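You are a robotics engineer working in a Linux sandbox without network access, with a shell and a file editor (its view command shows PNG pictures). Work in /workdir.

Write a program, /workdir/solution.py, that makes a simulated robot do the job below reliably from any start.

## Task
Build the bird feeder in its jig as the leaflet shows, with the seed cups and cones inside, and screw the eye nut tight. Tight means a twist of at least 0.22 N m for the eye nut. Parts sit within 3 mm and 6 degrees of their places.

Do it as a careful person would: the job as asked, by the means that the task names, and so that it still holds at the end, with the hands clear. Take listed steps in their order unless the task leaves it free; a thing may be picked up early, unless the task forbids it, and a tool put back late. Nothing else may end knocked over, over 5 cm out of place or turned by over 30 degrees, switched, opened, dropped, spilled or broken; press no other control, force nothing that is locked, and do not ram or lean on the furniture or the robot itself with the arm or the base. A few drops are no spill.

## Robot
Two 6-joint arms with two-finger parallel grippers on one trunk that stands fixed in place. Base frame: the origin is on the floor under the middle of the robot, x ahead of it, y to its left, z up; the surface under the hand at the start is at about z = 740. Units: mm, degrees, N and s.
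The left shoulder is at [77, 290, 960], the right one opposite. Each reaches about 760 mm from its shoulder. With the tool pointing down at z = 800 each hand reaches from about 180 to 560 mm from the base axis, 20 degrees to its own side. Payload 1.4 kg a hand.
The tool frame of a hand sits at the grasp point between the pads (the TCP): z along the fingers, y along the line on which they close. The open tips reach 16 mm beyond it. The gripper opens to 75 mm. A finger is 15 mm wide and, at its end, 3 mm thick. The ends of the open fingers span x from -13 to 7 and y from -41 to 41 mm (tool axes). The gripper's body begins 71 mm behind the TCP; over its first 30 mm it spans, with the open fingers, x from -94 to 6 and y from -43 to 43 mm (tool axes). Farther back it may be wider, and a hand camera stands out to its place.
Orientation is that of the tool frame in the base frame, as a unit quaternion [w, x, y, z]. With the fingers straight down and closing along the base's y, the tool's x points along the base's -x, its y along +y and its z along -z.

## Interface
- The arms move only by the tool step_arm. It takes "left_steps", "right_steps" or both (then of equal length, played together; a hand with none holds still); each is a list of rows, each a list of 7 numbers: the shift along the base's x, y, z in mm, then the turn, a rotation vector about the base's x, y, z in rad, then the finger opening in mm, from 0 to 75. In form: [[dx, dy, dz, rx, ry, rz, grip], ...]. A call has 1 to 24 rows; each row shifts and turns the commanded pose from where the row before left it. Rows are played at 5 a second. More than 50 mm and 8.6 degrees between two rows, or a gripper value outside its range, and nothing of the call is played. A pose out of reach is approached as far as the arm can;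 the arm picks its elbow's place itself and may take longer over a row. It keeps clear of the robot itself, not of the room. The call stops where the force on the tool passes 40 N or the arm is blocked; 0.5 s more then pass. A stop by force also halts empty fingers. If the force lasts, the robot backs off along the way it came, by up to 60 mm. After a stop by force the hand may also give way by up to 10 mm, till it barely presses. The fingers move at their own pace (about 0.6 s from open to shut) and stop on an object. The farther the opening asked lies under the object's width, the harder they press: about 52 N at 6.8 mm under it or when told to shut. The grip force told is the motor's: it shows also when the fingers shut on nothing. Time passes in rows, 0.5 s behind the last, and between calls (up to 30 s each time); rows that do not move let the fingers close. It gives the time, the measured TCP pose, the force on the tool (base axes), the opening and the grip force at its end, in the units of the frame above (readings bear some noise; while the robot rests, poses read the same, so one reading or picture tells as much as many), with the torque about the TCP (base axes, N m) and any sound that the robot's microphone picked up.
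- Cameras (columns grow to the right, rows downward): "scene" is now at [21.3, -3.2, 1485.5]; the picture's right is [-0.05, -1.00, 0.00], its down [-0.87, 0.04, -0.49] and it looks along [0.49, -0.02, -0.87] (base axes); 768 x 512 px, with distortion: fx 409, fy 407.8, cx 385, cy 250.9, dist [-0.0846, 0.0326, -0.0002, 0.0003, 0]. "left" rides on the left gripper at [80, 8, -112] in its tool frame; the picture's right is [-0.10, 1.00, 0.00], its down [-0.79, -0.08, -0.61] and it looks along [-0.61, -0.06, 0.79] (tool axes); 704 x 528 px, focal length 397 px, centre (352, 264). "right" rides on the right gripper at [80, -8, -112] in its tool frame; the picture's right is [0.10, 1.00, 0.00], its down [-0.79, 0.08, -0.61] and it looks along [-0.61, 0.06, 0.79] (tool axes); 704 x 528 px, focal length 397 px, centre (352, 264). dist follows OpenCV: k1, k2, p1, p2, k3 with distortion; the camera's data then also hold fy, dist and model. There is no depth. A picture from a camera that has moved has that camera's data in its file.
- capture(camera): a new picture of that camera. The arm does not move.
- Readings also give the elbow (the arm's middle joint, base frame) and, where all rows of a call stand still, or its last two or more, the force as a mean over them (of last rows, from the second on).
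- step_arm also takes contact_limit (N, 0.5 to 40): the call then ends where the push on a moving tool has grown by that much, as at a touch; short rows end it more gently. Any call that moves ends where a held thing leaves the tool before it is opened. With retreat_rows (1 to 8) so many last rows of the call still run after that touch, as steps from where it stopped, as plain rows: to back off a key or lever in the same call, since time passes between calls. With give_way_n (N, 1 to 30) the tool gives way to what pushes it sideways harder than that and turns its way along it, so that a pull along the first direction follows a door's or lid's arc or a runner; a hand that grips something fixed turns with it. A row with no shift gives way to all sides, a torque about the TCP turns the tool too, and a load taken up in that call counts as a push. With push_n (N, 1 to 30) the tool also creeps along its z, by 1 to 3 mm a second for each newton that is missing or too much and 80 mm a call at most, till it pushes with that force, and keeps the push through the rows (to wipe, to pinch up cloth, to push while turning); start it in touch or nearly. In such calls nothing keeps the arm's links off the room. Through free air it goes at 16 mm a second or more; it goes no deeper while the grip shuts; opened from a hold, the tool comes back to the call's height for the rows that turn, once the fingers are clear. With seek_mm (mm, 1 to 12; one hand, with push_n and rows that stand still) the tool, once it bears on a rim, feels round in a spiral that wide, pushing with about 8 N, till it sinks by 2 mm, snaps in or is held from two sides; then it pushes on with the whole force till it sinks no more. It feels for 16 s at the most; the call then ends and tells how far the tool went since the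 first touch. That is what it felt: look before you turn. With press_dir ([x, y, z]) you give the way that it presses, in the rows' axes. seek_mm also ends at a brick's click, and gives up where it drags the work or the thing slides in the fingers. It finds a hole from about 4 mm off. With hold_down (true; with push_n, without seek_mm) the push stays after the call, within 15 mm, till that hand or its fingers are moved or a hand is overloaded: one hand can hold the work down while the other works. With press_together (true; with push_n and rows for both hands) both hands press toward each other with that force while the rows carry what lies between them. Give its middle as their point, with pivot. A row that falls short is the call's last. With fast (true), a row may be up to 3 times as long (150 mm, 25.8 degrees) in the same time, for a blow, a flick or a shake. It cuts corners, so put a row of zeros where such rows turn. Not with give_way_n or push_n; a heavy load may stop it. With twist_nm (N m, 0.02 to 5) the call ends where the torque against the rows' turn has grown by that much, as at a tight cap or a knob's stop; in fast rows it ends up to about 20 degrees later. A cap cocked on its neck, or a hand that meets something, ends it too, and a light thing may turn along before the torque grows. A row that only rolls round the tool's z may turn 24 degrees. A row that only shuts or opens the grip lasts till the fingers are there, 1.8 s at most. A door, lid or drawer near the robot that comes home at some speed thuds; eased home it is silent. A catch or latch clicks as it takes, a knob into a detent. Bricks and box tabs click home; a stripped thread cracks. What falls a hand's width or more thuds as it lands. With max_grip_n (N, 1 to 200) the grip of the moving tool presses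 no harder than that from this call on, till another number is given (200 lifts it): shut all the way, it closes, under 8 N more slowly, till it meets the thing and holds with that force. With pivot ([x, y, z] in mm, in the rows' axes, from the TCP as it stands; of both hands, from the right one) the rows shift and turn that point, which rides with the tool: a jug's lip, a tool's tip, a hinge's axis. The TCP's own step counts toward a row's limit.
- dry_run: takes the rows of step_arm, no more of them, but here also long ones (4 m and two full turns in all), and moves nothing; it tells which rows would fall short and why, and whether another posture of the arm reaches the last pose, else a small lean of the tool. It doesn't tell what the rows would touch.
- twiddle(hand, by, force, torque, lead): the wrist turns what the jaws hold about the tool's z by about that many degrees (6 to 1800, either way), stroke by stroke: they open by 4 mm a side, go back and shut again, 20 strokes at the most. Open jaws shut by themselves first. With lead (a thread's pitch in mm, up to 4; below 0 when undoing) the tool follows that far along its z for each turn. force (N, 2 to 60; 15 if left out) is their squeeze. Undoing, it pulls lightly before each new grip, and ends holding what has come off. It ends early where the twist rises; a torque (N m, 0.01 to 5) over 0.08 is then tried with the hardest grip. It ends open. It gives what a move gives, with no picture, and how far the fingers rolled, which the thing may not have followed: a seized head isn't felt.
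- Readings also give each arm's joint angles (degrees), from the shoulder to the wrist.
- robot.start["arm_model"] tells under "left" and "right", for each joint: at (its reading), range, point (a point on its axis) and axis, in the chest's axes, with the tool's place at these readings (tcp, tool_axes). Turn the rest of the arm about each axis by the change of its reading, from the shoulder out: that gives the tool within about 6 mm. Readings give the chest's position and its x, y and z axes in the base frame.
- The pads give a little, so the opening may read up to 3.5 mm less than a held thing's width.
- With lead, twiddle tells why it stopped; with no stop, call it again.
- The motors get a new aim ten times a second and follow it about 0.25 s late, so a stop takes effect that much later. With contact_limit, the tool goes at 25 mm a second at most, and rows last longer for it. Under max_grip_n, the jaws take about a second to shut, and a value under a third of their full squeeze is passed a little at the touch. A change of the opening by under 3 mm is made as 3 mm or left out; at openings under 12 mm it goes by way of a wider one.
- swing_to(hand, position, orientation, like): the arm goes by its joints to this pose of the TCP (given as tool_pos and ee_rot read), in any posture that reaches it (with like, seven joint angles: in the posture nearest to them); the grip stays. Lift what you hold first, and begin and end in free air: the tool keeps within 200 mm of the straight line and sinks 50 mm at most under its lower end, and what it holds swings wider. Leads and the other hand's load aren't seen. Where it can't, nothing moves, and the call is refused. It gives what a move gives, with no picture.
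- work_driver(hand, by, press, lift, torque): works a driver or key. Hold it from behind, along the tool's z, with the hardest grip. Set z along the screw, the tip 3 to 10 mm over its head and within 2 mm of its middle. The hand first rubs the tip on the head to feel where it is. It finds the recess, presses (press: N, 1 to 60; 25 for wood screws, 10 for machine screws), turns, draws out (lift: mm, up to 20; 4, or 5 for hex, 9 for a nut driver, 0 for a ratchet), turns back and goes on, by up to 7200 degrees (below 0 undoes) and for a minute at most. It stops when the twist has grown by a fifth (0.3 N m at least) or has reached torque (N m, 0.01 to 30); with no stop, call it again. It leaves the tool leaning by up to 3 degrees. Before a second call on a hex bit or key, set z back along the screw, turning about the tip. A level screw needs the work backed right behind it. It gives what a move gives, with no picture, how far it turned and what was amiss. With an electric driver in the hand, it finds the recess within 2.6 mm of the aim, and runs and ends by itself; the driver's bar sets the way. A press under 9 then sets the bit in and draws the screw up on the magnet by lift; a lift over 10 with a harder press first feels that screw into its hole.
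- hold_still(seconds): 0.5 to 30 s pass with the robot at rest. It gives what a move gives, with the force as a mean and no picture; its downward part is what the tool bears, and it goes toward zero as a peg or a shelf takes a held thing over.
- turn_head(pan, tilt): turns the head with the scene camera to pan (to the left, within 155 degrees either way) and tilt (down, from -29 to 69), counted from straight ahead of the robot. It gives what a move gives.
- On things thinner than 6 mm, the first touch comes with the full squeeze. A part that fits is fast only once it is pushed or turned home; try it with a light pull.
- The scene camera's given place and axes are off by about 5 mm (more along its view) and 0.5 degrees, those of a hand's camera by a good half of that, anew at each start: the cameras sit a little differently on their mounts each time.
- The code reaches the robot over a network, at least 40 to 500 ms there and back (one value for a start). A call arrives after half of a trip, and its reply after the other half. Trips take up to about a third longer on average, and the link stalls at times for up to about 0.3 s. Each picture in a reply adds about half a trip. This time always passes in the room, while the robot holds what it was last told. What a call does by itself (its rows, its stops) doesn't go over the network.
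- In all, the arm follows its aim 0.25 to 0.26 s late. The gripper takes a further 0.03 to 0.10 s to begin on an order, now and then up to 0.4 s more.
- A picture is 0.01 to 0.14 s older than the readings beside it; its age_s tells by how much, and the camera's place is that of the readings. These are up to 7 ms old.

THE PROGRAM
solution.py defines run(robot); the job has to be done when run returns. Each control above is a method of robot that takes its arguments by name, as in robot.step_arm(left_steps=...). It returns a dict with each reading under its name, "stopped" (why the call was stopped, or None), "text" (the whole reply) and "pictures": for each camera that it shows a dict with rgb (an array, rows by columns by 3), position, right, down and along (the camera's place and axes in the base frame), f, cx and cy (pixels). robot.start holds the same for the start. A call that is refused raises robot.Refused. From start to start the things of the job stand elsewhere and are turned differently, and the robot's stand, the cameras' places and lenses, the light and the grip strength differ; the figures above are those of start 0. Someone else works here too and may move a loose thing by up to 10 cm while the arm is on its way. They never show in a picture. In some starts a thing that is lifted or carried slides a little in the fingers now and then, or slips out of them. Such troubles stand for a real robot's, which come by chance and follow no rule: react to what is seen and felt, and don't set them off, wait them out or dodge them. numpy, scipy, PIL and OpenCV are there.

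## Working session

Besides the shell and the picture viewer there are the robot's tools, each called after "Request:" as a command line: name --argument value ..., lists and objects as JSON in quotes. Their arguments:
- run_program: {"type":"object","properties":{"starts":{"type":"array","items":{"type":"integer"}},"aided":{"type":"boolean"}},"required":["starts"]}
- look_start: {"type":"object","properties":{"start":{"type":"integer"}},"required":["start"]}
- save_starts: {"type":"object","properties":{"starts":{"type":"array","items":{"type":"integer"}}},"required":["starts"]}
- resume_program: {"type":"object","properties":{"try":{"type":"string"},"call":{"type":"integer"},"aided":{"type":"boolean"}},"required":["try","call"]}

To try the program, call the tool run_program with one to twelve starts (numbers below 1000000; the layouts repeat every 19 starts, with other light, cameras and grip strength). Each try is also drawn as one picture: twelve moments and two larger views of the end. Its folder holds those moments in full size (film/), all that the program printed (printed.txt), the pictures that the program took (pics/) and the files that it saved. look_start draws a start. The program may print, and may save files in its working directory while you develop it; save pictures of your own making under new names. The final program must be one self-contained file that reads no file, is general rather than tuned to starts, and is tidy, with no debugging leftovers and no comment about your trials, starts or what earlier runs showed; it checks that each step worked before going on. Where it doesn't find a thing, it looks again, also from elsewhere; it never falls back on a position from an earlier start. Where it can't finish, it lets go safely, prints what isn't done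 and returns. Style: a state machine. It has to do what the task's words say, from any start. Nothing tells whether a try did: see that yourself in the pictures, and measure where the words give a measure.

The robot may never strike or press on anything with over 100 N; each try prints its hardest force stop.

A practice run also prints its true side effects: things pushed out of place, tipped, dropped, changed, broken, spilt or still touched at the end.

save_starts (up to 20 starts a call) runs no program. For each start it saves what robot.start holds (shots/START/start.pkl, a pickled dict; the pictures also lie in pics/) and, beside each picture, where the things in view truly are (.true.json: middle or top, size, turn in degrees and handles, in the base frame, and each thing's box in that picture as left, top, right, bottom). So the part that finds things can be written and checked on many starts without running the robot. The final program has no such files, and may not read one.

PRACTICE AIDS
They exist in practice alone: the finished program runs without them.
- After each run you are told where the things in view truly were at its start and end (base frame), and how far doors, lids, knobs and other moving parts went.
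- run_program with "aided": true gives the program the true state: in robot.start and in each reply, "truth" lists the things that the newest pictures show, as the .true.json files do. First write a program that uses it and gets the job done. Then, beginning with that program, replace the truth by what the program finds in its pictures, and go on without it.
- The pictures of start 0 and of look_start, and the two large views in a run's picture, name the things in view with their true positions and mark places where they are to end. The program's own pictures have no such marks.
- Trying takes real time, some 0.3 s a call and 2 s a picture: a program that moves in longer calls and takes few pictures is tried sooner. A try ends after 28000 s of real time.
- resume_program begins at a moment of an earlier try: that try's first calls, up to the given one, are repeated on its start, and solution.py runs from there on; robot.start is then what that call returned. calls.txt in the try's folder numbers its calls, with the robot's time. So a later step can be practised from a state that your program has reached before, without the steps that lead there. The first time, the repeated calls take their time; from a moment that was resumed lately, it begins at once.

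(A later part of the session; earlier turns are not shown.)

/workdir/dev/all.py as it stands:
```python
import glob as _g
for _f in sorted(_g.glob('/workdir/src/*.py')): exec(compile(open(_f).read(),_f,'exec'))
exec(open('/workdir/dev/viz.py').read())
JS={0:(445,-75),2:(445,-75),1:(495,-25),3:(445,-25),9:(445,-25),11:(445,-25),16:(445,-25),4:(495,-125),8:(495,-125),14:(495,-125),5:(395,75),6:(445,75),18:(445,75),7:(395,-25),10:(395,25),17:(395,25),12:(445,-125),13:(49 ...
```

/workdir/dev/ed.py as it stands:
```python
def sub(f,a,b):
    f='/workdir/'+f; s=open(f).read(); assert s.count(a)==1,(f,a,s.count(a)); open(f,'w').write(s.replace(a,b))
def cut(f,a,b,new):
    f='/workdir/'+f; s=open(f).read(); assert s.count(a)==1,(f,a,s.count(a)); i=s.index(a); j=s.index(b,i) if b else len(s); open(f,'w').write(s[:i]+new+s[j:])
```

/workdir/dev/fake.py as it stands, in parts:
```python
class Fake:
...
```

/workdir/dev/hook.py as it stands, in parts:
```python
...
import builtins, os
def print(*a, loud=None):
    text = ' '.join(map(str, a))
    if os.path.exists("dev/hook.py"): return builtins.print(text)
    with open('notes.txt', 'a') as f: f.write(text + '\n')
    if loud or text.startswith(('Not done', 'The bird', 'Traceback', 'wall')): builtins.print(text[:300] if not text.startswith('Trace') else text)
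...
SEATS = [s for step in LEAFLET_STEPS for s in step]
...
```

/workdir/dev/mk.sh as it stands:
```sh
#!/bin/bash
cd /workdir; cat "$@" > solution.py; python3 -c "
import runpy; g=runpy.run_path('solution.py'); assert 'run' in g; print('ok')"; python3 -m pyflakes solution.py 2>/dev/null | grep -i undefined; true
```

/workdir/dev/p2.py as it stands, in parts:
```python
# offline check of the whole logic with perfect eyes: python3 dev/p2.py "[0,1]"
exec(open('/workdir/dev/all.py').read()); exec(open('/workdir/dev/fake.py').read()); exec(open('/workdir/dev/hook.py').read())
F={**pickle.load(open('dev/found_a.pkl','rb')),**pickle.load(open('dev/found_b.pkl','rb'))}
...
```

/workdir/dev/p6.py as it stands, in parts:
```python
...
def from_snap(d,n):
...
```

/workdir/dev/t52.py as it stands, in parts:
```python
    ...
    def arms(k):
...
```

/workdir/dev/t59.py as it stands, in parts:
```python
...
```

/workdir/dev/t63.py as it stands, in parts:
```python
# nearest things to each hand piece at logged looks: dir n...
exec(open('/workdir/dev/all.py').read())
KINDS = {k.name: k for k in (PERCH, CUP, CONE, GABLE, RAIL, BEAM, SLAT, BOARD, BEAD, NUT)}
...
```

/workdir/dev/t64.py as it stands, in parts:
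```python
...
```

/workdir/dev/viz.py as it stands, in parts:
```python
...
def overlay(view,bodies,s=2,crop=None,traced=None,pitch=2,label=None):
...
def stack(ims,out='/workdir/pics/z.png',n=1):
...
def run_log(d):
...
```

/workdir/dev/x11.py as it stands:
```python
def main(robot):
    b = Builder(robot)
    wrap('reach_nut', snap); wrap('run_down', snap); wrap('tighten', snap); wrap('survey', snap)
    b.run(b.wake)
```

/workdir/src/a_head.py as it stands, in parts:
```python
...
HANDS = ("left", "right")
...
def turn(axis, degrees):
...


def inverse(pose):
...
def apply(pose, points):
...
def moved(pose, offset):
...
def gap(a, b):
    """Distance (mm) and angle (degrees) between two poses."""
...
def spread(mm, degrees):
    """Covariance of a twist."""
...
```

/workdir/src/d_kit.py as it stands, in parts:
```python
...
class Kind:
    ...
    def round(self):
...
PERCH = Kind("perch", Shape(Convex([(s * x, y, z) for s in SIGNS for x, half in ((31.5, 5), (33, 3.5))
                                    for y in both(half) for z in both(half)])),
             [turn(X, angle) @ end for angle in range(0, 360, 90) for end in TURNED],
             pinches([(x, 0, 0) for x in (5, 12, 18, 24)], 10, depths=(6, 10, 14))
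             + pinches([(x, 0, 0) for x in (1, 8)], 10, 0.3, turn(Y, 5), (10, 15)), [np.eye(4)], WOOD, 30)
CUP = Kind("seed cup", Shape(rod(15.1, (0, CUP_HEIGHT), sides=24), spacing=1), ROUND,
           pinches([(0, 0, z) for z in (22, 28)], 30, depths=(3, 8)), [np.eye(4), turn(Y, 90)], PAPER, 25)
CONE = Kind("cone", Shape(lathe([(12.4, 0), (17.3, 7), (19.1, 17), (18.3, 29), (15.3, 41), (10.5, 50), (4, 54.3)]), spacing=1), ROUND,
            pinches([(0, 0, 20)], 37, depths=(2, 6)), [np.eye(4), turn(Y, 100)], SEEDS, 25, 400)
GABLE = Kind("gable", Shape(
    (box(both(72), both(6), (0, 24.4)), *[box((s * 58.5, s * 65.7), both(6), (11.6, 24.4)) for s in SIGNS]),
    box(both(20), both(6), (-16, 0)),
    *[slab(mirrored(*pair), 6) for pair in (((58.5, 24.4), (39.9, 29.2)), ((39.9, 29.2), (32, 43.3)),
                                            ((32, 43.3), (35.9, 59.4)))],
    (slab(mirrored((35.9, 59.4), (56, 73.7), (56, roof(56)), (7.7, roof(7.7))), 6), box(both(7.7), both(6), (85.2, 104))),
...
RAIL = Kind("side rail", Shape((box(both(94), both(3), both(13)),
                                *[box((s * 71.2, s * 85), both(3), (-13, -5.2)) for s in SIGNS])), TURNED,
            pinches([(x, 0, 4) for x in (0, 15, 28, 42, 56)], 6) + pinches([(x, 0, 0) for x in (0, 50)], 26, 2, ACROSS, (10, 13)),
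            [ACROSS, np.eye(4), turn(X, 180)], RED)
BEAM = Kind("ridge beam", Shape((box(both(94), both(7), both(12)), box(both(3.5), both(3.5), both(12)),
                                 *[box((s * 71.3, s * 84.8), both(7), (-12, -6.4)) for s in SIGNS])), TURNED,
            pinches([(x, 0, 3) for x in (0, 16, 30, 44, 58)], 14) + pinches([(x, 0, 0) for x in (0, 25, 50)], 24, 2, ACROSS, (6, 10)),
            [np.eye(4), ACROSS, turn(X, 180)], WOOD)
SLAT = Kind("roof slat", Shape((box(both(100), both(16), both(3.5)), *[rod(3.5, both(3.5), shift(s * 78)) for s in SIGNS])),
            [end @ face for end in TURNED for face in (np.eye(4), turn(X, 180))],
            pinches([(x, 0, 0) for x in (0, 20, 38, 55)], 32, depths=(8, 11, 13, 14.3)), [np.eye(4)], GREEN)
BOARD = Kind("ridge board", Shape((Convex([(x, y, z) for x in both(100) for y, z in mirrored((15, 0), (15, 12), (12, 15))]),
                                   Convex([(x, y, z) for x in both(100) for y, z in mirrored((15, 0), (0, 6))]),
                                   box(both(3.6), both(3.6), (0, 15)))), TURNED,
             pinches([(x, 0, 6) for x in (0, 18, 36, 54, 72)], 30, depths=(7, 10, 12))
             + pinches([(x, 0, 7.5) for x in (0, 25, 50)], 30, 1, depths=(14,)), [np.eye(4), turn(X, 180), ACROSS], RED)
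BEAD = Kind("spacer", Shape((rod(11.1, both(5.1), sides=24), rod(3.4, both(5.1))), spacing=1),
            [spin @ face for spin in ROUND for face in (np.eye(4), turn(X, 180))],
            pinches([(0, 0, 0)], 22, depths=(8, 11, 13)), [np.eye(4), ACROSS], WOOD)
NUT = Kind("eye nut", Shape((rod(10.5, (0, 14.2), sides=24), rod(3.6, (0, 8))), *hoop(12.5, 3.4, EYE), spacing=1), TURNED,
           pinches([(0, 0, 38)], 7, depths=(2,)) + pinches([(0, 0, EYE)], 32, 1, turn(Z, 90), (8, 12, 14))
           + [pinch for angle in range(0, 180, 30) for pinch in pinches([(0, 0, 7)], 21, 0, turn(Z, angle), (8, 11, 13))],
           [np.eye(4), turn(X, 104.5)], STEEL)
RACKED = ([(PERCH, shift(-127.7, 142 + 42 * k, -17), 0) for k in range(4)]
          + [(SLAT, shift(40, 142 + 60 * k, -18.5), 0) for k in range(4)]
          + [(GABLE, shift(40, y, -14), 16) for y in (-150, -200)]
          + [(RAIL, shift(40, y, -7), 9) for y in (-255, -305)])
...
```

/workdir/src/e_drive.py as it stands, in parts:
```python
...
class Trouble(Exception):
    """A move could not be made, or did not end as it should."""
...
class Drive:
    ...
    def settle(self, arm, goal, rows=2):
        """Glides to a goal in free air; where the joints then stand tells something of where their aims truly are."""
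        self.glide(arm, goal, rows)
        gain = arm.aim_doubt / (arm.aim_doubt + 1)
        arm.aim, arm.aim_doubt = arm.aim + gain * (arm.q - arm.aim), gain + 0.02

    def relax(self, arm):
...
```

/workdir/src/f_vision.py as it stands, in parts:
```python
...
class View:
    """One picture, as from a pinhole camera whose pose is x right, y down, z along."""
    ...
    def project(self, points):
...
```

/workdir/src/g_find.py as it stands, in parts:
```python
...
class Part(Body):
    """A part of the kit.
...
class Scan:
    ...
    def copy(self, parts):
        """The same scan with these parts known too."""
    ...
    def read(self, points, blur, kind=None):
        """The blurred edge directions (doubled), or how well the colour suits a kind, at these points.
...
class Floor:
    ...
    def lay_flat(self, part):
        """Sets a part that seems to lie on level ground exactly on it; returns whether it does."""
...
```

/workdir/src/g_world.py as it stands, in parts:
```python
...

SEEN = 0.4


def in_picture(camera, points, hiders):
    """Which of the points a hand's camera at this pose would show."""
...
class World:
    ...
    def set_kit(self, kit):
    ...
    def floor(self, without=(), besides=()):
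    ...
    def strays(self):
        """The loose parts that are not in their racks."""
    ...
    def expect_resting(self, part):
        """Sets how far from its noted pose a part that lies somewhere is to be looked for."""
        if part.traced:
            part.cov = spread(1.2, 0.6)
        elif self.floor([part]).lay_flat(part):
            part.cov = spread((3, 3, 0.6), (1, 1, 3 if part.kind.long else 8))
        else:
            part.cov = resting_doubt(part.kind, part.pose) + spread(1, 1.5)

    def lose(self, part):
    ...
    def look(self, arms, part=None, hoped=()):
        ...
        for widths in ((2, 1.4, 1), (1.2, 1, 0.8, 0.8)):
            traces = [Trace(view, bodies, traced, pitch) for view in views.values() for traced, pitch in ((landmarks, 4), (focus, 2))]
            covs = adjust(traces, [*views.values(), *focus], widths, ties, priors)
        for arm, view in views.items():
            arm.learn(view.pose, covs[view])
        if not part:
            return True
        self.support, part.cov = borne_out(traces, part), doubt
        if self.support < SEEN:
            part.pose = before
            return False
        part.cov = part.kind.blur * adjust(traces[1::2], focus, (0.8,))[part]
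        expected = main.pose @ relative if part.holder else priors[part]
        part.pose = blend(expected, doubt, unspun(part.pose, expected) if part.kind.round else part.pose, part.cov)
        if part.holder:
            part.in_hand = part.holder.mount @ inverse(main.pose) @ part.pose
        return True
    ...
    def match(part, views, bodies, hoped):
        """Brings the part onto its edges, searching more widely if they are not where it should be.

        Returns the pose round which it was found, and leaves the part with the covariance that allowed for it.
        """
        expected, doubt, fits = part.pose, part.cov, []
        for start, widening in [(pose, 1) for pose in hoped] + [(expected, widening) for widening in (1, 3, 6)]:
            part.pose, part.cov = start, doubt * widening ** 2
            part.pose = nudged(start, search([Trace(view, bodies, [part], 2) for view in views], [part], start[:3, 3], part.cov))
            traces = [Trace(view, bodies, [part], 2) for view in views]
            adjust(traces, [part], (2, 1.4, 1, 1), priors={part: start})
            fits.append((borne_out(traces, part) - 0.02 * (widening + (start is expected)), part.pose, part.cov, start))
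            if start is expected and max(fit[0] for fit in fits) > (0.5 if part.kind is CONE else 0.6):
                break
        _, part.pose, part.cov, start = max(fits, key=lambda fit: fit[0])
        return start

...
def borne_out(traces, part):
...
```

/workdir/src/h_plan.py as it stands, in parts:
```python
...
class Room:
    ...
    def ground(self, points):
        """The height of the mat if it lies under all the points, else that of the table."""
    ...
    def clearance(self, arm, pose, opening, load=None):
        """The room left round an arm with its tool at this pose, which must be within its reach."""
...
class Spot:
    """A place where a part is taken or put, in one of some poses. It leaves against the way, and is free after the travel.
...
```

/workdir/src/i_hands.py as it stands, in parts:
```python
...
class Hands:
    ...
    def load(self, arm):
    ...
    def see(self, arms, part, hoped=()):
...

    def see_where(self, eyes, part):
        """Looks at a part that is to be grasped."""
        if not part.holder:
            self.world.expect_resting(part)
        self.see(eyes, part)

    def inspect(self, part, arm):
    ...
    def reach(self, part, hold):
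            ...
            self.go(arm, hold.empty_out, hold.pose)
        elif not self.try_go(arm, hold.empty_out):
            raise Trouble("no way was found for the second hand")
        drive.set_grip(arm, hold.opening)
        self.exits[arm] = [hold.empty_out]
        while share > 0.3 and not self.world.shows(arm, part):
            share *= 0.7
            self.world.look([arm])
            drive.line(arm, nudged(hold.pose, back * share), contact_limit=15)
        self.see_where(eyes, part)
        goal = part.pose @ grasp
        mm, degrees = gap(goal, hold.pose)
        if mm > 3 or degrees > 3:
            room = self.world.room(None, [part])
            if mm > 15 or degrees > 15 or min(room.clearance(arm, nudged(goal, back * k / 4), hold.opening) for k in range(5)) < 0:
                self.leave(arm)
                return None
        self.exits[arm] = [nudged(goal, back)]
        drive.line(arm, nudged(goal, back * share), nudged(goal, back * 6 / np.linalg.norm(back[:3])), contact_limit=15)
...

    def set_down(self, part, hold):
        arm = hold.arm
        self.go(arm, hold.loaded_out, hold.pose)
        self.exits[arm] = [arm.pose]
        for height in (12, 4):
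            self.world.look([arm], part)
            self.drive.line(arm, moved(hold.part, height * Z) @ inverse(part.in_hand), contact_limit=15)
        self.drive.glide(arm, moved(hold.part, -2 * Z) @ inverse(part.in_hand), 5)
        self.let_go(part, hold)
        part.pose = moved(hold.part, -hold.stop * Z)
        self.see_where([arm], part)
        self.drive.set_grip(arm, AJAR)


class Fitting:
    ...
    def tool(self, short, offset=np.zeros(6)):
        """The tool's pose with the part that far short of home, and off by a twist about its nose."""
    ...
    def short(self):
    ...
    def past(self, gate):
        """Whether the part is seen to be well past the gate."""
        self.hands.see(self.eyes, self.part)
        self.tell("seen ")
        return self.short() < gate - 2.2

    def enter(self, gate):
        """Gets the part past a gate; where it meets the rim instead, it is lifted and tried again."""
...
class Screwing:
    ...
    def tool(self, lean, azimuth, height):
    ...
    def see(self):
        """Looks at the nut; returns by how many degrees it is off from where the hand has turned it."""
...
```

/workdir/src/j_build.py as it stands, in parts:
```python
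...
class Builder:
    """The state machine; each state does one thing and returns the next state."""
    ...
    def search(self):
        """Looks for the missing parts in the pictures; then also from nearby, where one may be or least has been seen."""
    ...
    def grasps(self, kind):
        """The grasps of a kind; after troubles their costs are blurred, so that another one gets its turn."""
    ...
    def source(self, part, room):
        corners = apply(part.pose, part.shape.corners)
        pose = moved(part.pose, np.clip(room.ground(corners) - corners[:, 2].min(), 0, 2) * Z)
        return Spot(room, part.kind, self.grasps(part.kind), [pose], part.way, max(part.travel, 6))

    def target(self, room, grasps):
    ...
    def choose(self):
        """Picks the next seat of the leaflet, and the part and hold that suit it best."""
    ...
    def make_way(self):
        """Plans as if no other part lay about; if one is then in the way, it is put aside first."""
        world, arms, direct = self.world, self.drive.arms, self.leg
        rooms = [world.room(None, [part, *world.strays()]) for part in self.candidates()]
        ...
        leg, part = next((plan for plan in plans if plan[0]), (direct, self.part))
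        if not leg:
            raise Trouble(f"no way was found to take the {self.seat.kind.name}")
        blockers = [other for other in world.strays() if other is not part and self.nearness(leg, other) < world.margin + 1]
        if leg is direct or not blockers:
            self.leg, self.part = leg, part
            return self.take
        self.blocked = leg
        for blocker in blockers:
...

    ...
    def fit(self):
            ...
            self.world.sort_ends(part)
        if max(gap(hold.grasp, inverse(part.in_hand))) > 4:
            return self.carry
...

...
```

View /workdir/pics/z.png

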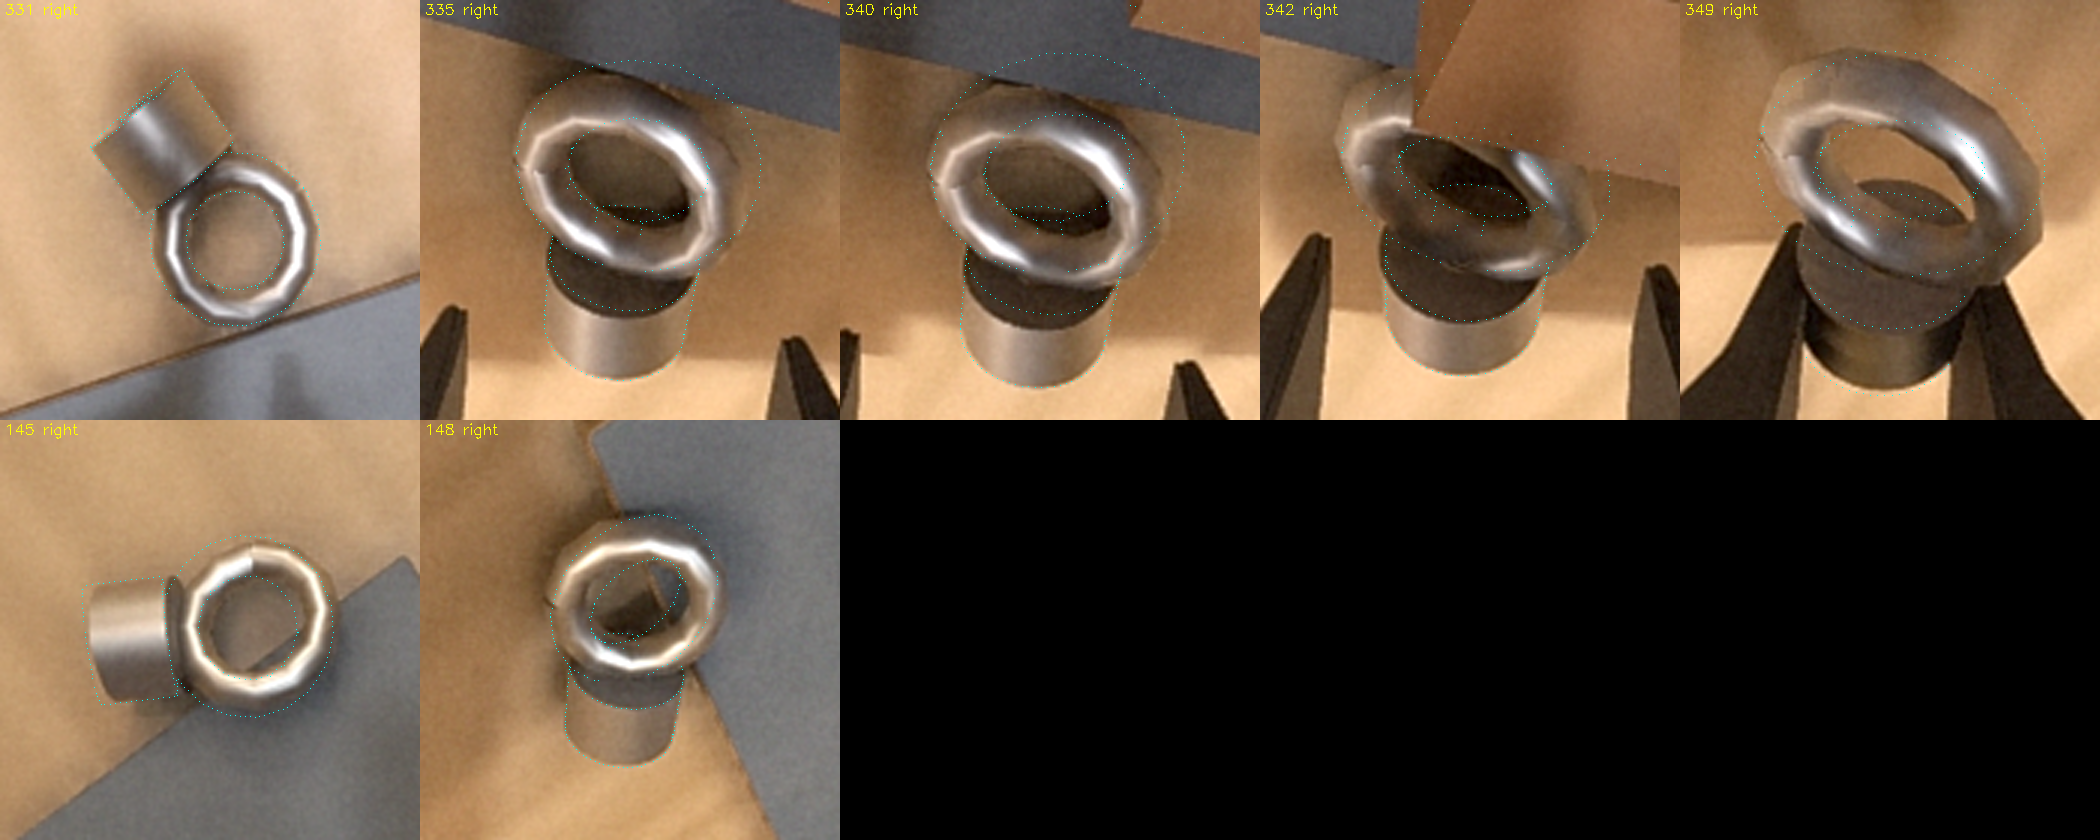

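```bash
cd /workdir; python3 - <<'E'
exec(open('dev/ed.py').read())
sub('src/g_world.py','''        elif self.floor([part]).lay_flat(part):
''','''        elif part.kind is NUT:
            part.cov = spread((3, 3, 2.5), (3, 3, 6))
            part.cov[3:, 3:] += np.outer(part.pose[:3, 2], part.pose[:3, 2]) * np.radians(10) ** 2
        elif self.floor([part]).lay_flat(part):
''')
sub('src/g_world.py','''        expected, doubt, fits = part.pose, part.cov, []
''','''        expected, doubt, fits = part.pose, part.cov, []
        noise, enough = (0.05, 0.45) if part.kind is CONE else (0.02, 0.6)
''')
sub('src/g_world.py',"borne_out(traces, part) - 0.02 * (widening","borne_out(traces, part) - noise * (widening")
sub('src/g_world.py',"> (0.5 if part.kind is CONE else 0.6):","> enough - noise:")
sub('src/g_world.py',"if self.support < SEEN:","if self.support < (0.33 if part.kind is CONE else 0.4):")
sub('src/g_world.py',"SEEN = 0.4\n\n\n","")
sub('src/i_hands.py','''    def see_where(self, eyes, part):
        """Looks at a part that is to be grasped."""
        if not part.holder:
            self.world.expect_resting(part)
        self.see(eyes, part)
''','''    def see_where(self, eyes, part, again=False):
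        """Looks at a part that is to be grasped; the eye nut may lie rolled round its axis."""
        if not part.holder:
            self.world.expect_resting(part)
            part.cov = part.cov / (1 + 2 * again)
        rolls = (-50, -25, 25, 50) if part.kind is NUT and not part.holder and not again else ()
        self.see(eyes, part, [part.pose @ turn(Z, roll) for roll in rolls])
''')
sub('src/i_hands.py','''contact_limit=15)
        self.see_where(eyes, part)
        for rows''','''contact_limit=15)
        self.see_where(eyes, part, again=True)
        for rows''')
E
grep -n "SEEN" src/*.py; sed -n '/^def spread/,/^def /p' src/a_head.py; cat > dev/t65.py <<'E'
# replays logged looks at a resting part: dir kind n... (chained)
exec(open('/workdir/dev/all.py').read())
np.set_printoptions(precision=1,suppress=True,linewidth=200)
KINDS = {k.name: k for k in (PERCH, CUP, CONE, GABLE, RAIL, BEAM, SLAT, BOARD, BEAD, NUT)}
exec(open('/workdir/dev/fake.py').read())
ims=[]
for spec in sys.argv[1:]:
  d,*ns=spec.split(','); L=run_log('runs/'+d); part=None; prev=None
  for k in L['looks']:
    n,cam,pose=k['views'][0]
    if str(n) in ns or str(n)+'a' in ns:
        r=Fake(1); b=Builder(r); w=b.world; w.set_kit(k['kit']); w.parts=[]
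        for i,(name,p,f) in enumerate(k['parts']):
            K=KINDS[name]; racked=any(kk is K and gap(k['kit']@pp,p)[0]<4 for kk,pp,_ in RACKED)
            q=Part(K.shape,p,spread(1,1),racked,K); w.parts.append(q)
            if f:
                q.pose=part.pose if part else min((pp for nn,pp,_ in prev['parts'] if nn==name),key=lambda pp:gap(pp,p)[0]); part=q; logged=p
        for a in b.drive.arms: a.q,_,a.width,a.mount,a.state=k['arms'][a.hand]; a.state=a.state.copy(); a.cov=a.cov/100; a.stands_at=lambda x:None
        arm=b.drive.arms[HANDS.index(cam)]; w.capture=lambda c:View(load(L['pic'][n]))
        try: b.hands.see_where([arm],part,str(n)+'a' in ns)
        except Trouble as e: print(e)
        P=inverse(w.kit)@part.pose; print(d,n,P[:3,3],'tilt %.0f roll %.0f'%(np.degrees(np.arccos(P[2,2])),np.degrees(np.arcsin(P[2,0]))),'s%.2f'%w.support,'logged',(inverse(w.kit)@logged)[:3,3])
        v=w.views[arm]; c=v.project(apply(part.pose,part.shape.centre)).astype(int).clip(70,v.size-70)
        ims.append(overlay(v,[part],2,(c[0]-70,c[1]-70,c[0]+70,c[1]+70),pitch=1.5,label=str(n)))
    prev=k
stack(ims,n=6)
E
python3 dev/t65.py 026_start129,331,335,340,342a 026_start127,145,148 026_start129,214,219,221a 026_start126,243,247,249a
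```

```text
def spread(mm, degrees):
    """Covariance of a twist."""
    return np.diag(np.r_[np.ones(3) * mm, np.radians(np.ones(3) * degrees)] ** 2)


def blend(expected, doubt, seen, blur):
026_start129 331 [ -24.8 -454.1  -26.9] tilt 96 roll -27 s0.70 logged [ -24.9 -454.2  -25.8]
026_start129 335 [ -24.4 -455.4  -27.3] tilt 96 roll -23 s0.64 logged [ -25.  -454.6  -25.9]
026_start129 340 [ -24.1 -455.8  -27.2] tilt 97 roll -23 s0.62 logged [ -25.8 -452.2  -24.5]
026_start129 342 [ -23.8 -456.4  -27.4] tilt 96 roll -23 s0.70 logged [ -23.5 -458.8  -28.1]
026_start127 145 [-135.8 -427.8  -22.5] tilt 94 roll -49 s0.55 logged [-134.3 -428.6  -22. ]
026_start127 148 [-135.9 -428.4  -27.8] tilt 88 roll -21 s0.65 logged [-133.4 -428.5  -29.9]
026_start129 214 [110.2  81.9 -30. ] tilt 0 roll 0 s0.57 logged [110.1  81.9 -30. ]
026_start129 219 [110.2  81.9 -30. ] tilt 0 roll 0 s0.53 logged [110.8  82.3 -30.2]
026_start129 221 [110.3  82.4 -30. ] tilt 0 roll -0 s0.43 logged [116.2  81.9 -30.1]
026_start126 243 [-213.3   41.6  -38. ] tilt 0 roll -0 s0.61 logged [-213.2   41.5  -38. ]
026_start126 247 [-213.6   41.4  -38. ] tilt 0 roll -0 s0.55 logged [-213.6   41.4  -38. ]
026_start126 249 [-213.4   41.5  -38. ] tilt 0 roll -0 s0.33 logged [-213.7   41.4  -38. ]
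```

View /workdir/pics/z.png

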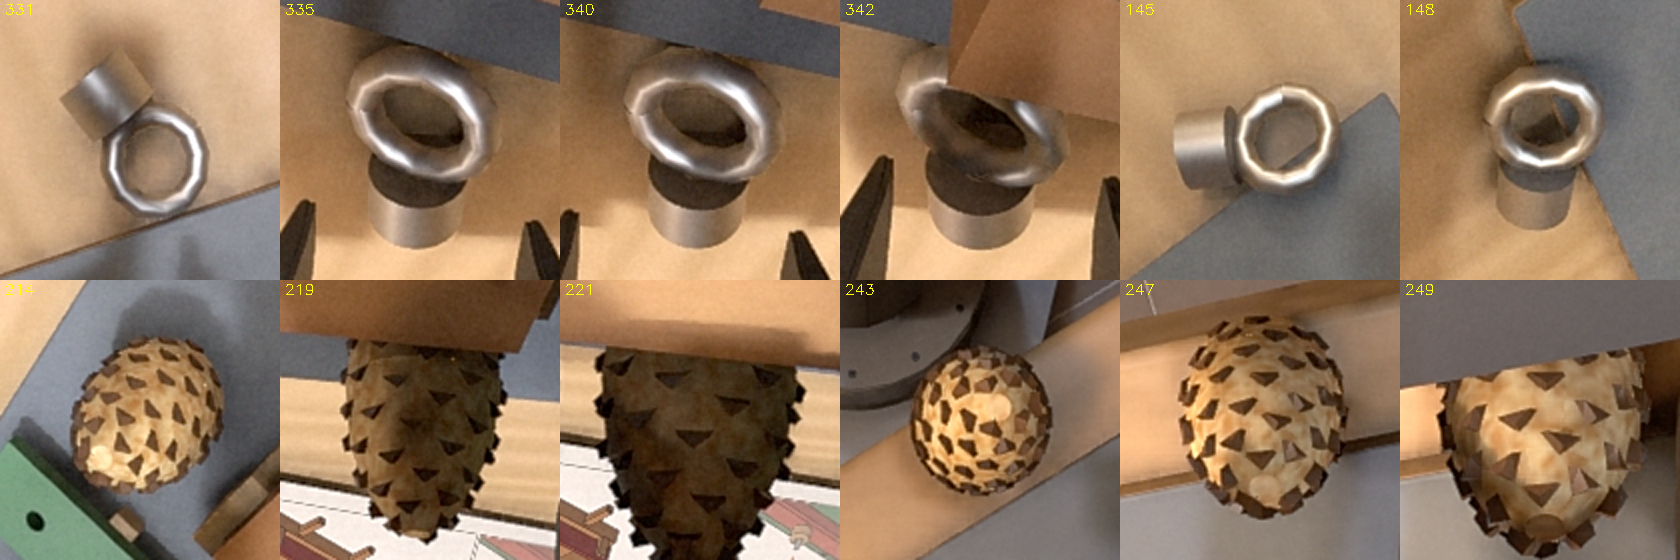

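```bash
cd /workdir; python3 - <<'E'
exec(open('dev/ed.py').read())
sub('src/j_build.py','''        corners = apply(part.pose, part.shape.corners)
        pose = moved(part.pose, np.clip(room.ground(corners) - corners[:, 2].min(), 0, 2) * Z)
        return Spot(room, part.kind, self.grasps(part.kind), [pose], part.way, max(part.travel, 6))
''','''        """Where a part is taken; after troubles the fingers may graze what it lies on."""
        corners = apply(part.pose, part.shape.corners)
        pose = moved(part.pose, np.clip(room.ground(corners) - corners[:, 2].min(), 0, 3) * Z)
        spot = Spot(room, part.kind, self.grasps(part.kind), [pose], part.way, max(part.travel, 6))
        spot.need -= 0.5 * min(self.troubles, 3)
        return spot
''')
sub('src/j_build.py','''        if not leg:
            raise Trouble(f"no way was found to take''','''        if not leg:
            for part, _, _ in options:
                if self.troubles % 2 and part in world.strays():
                    world.lose(part)
            raise Trouble(f"no way was found to take''')
sub('src/j_build.py',"if max(gap(hold.grasp, inverse(part.in_hand))) > 4:","if max(gap(hold.grasp, inverse(part.in_hand))) > 4 or not self.hands.has_room(part, hold):")
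sub('src/i_hands.py','''    def set_down(self, part, hold):
''','''    def has_room(self, part, hold):
        """Whether the hand, as the part is now known to sit in it, can bring it to the hold's place."""
        room, arm = self.world.room(None, [part]), hold.arm
        return room.clearance(arm, hold.part @ inverse(part.in_hand), arm.width) > -1.8

    def set_down(self, part, hold):
''')
sub('src/i_hands.py','''            self.hands.see(self.eyes, self.part)
            self.drive.settle(self.arm, self.tool(gate + 2.5), int(abs(self.short() - gate - 2.5) / 3) + 2)
''','''            self.hands.see(self.eyes, self.part)
            if not self.hands.has_room(self.part, self.hold) or np.linalg.norm(self.arm.force) > 15:
                raise Trouble(f"the hand has no room to put in the {self.part.kind.name}")
            self.drive.settle(self.arm, self.tool(gate + 2.5), int(abs(self.short() - gate - 2.5) / 3) + 2)
''')
sub('src/e_drive.py','''        gain = arm.aim_doubt / (arm.aim_doubt + 1)
        arm.aim, arm.aim_doubt = arm.aim + gain * (arm.q - arm.aim), gain + 0.02
''','''        if np.linalg.norm(arm.force) < 8:
            gain = arm.aim_doubt / (arm.aim_doubt + 1)
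            arm.aim, arm.aim_doubt = arm.aim + gain * (arm.q - arm.aim), gain + 0.02
''')
E
python3 dev/t64.py runs/026_start127 | head -12; python3 - <<'E'
import re,glob,numpy as np
F=[]
for f in glob.glob('/workdir/runs/02[2-6]_start*/printed.txt'):
    for l in open(f):
        if l.strip().startswith('hover'):
            F.append((np.linalg.norm([float(x) for x in re.search(r'F \[(.*)\]',l).group(1).split()]),f[14:26]))
a=np.array([x[0] for x in F]); print(len(a),np.percentile(a,[50,90,97,99]),[(round(x,1),f) for x,f in F if x>8])
E
```

```text
[15, 24, 35, 54, 66, 82, 93, 110, 123, 143, 150, 152, 163, 165, 176]
176 [[  -0.48    0.03   -0.88 -133.38]
 [  -0.88    0.01    0.48 -428.46]
 [   0.03    1.      0.02  -29.86]
 [   0.      0.      0.      1.  ]]
no way was found to take the eye nut
11.310894966125488
[-133.38 -428.46  -27.51] [502.68  30.73 778.  ]
left 0 inf
right 198 0.10926996660442363
   0.4 1.1 21 [-0.3  0.2 -0.9] [ 0.5  0.9 -0. ] [-135. -427.  -15.]
   0.4 1.1 21 [-0.3  0.2 -0.9] [ 0.5  0.9 -0. ] [-135. -427.  -15.]
299 [2.30217289 4.27504222 5.10535207 7.4748577 ] [(np.float64(21.3), '026_start129'), (np.float64(31.0), '026_start129'), (np.float64(32.2), '026_start129')]
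```

```bash
cd /workdir; python3 - <<'E'
exec(open('dev/ed.py').read())
sub('src/i_hands.py',"or np.linalg.norm(self.arm.force) > 15:","or attempt and np.linalg.norm(self.arm.force) > 15:")
E
cat > dev/t64.py <<'E'
exec(open('/workdir/dev/p6.py').read())
for roll,tr in ((0,1),(-21,0),(-21,1),(21,0),(21,1),(21,2)):
    b=from_snap('runs/026_start127',176); w=b.world
    b.open_seats=lambda: [SEATS[19]]; b.seat=SEATS[19]; b.troubles=tr
    nut=[p for p in w.parts if p.kind is NUT][0]; nut.pose=moved(nut.pose,2*Z*(roll!=0))@turn(Z,roll); print(roll,tr,(inverse(w.kit)@nut.pose)[2,0].round(2))
    try:
        s=b.choose()
        if s.__name__=='make_way': s=b.make_way()
    except Trouble as e: print(e)
E
python3 dev/t64.py; (for r in "38,42" "42,46" "46,50" "50,54" "54,57"; do OMP_NUM_THREADS=1 python3 dev/p2.py "range($r)" > /tmp/p2_$r.txt 2>&1 & done; wait); grep -hE "=====|Trouble|open|Error|Not done" /tmp/p2_*,*.txt | cut -c1-150; nproc
```

```text
0 1 0.03
   == take eye nut [-133 -428  -30] for 19 call 176 cost 19.8 right g [ 0.  12.2  2.5] z [-0.3  0.2 -0.9] [-0.  -0.1 -1. ] stop 0 sl 33 RELAY 10s
-21 0 -0.33
   == take eye nut [-133 -428  -28] for 19 call 176 cost 13.9 right g [ -0.  -12.8   9.2] z [ 0.3  0.2 -0.9] [ 0.9 -0.5 -0.2] stop 0 sl 1  4s
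-21 1 -0.33
   == take eye nut [-133 -428  -28] for 19 call 176 cost 13.4 right g [ -0.  -12.3  11.4] z [ 0.4  0.1 -0.9] [ 0.8 -0.5 -0.3] stop 0 sl 6  3s
21 0 0.38
   == take eye nut [-133 -428  -28] for 19 call 176 cost 13.2 right g [ 6.4 11.1  9.2] z [ 0.2  0.  -1. ] [ 0.9 -0.5 -0.2] stop 0 sl 1  3s
21 1 0.38
   == take eye nut [-133 -428  -28] for 19 call 176 cost 12.0 right g [ 6.1 10.6 11.4] z [ 0.3 -0.  -0.9] [ 0.8 -0.5 -0.3] stop 0 sl 6  2s
21 2 0.38
   == take eye nut [-133 -428  -28] for 19 call 176 cost 12.9 right g [ -6.1 -10.6  11.4] z [ 0.3 -0.  -0.9] [ 0.8 -0.5 -0.3] stop 0 sl 6  2s
    t=time.time(); b=setup(n); print('=====',n,JS[n%19],flush=True); b.run(b.choose); print('open',len(b.open_seats()),'calls',b.robot.n,'sim %.0f'%b.
TypeError: print() got an unexpected keyword argument 'flush'
    t=time.time(); b=setup(n); print('=====',n,JS[n%19],flush=True); b.run(b.choose); print('open',len(b.open_seats()),'calls',b.robot.n,'sim %.0f'%b.
TypeError: print() got an unexpected keyword argument 'flush'
    t=time.time(); b=setup(n); print('=====',n,JS[n%19],flush=True); b.run(b.choose); print('open',len(b.open_seats()),'calls',b.robot.n,'sim %.0f'%b.
TypeError: print() got an unexpected keyword argument 'flush'
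    t=time.time(); b=setup(n); print('=====',n,JS[n%19],flush=True); b.run(b.choose); print('open',len(b.open_seats()),'calls',b.robot.n,'sim %.0f'%b.
TypeError: print() got an unexpected keyword argument 'flush'
    t=time.time(); b=setup(n); print('=====',n,JS[n%19],flush=True); b.run(b.choose); print('open',len(b.open_seats()),'calls',b.robot.n,'sim %.0f'%b.
TypeError: print() got an unexpected keyword argument 'flush'
2
```

```bash
cd /workdir; sed -i 's/def print(\*a, loud=None):/def print(*a, loud=None, flush=None):/' dev/hook.py; export OMP_NUM_THREADS=1; (python3 dev/p2.py "[40]" > /tmp/p2_a.txt 2>&1 &) ; time python3 dev/t59.py runs/026_start123 runs/026_start121 runs/026_start129 2>&1 | cut -c1-330; sleep 45; grep -hE "=====|Trouble|open|Error|Not done" /tmp/p2_a.txt | cut -c1-150
```

```text
123 5  5:[](13s) ['oard 5.0/5.2 d9', ' cup 3.5/3.3 d0', ' cup 2.9/3.0 d0']
121 15  5:['seed cup'](13s) 6:[](4s) [' cup 3.3/3.2 d0', ' cup 1.8/3.2 d149']
129 6  5:[](15s) [' cup 4.1/3.9 d1', ' cup 2.9/4.0 d1']
===== 40 (445, -75)
open 0 calls 414 sim 1100 cpu 96
real	0m51.892s
user	0m51.189s
sys	0m0.298s
```

```bash
cd /workdir; dev/mk.sh src/*.py dev/hook.py dev/x11.py; cp -r src bak/src_027
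```

```text
ok
```

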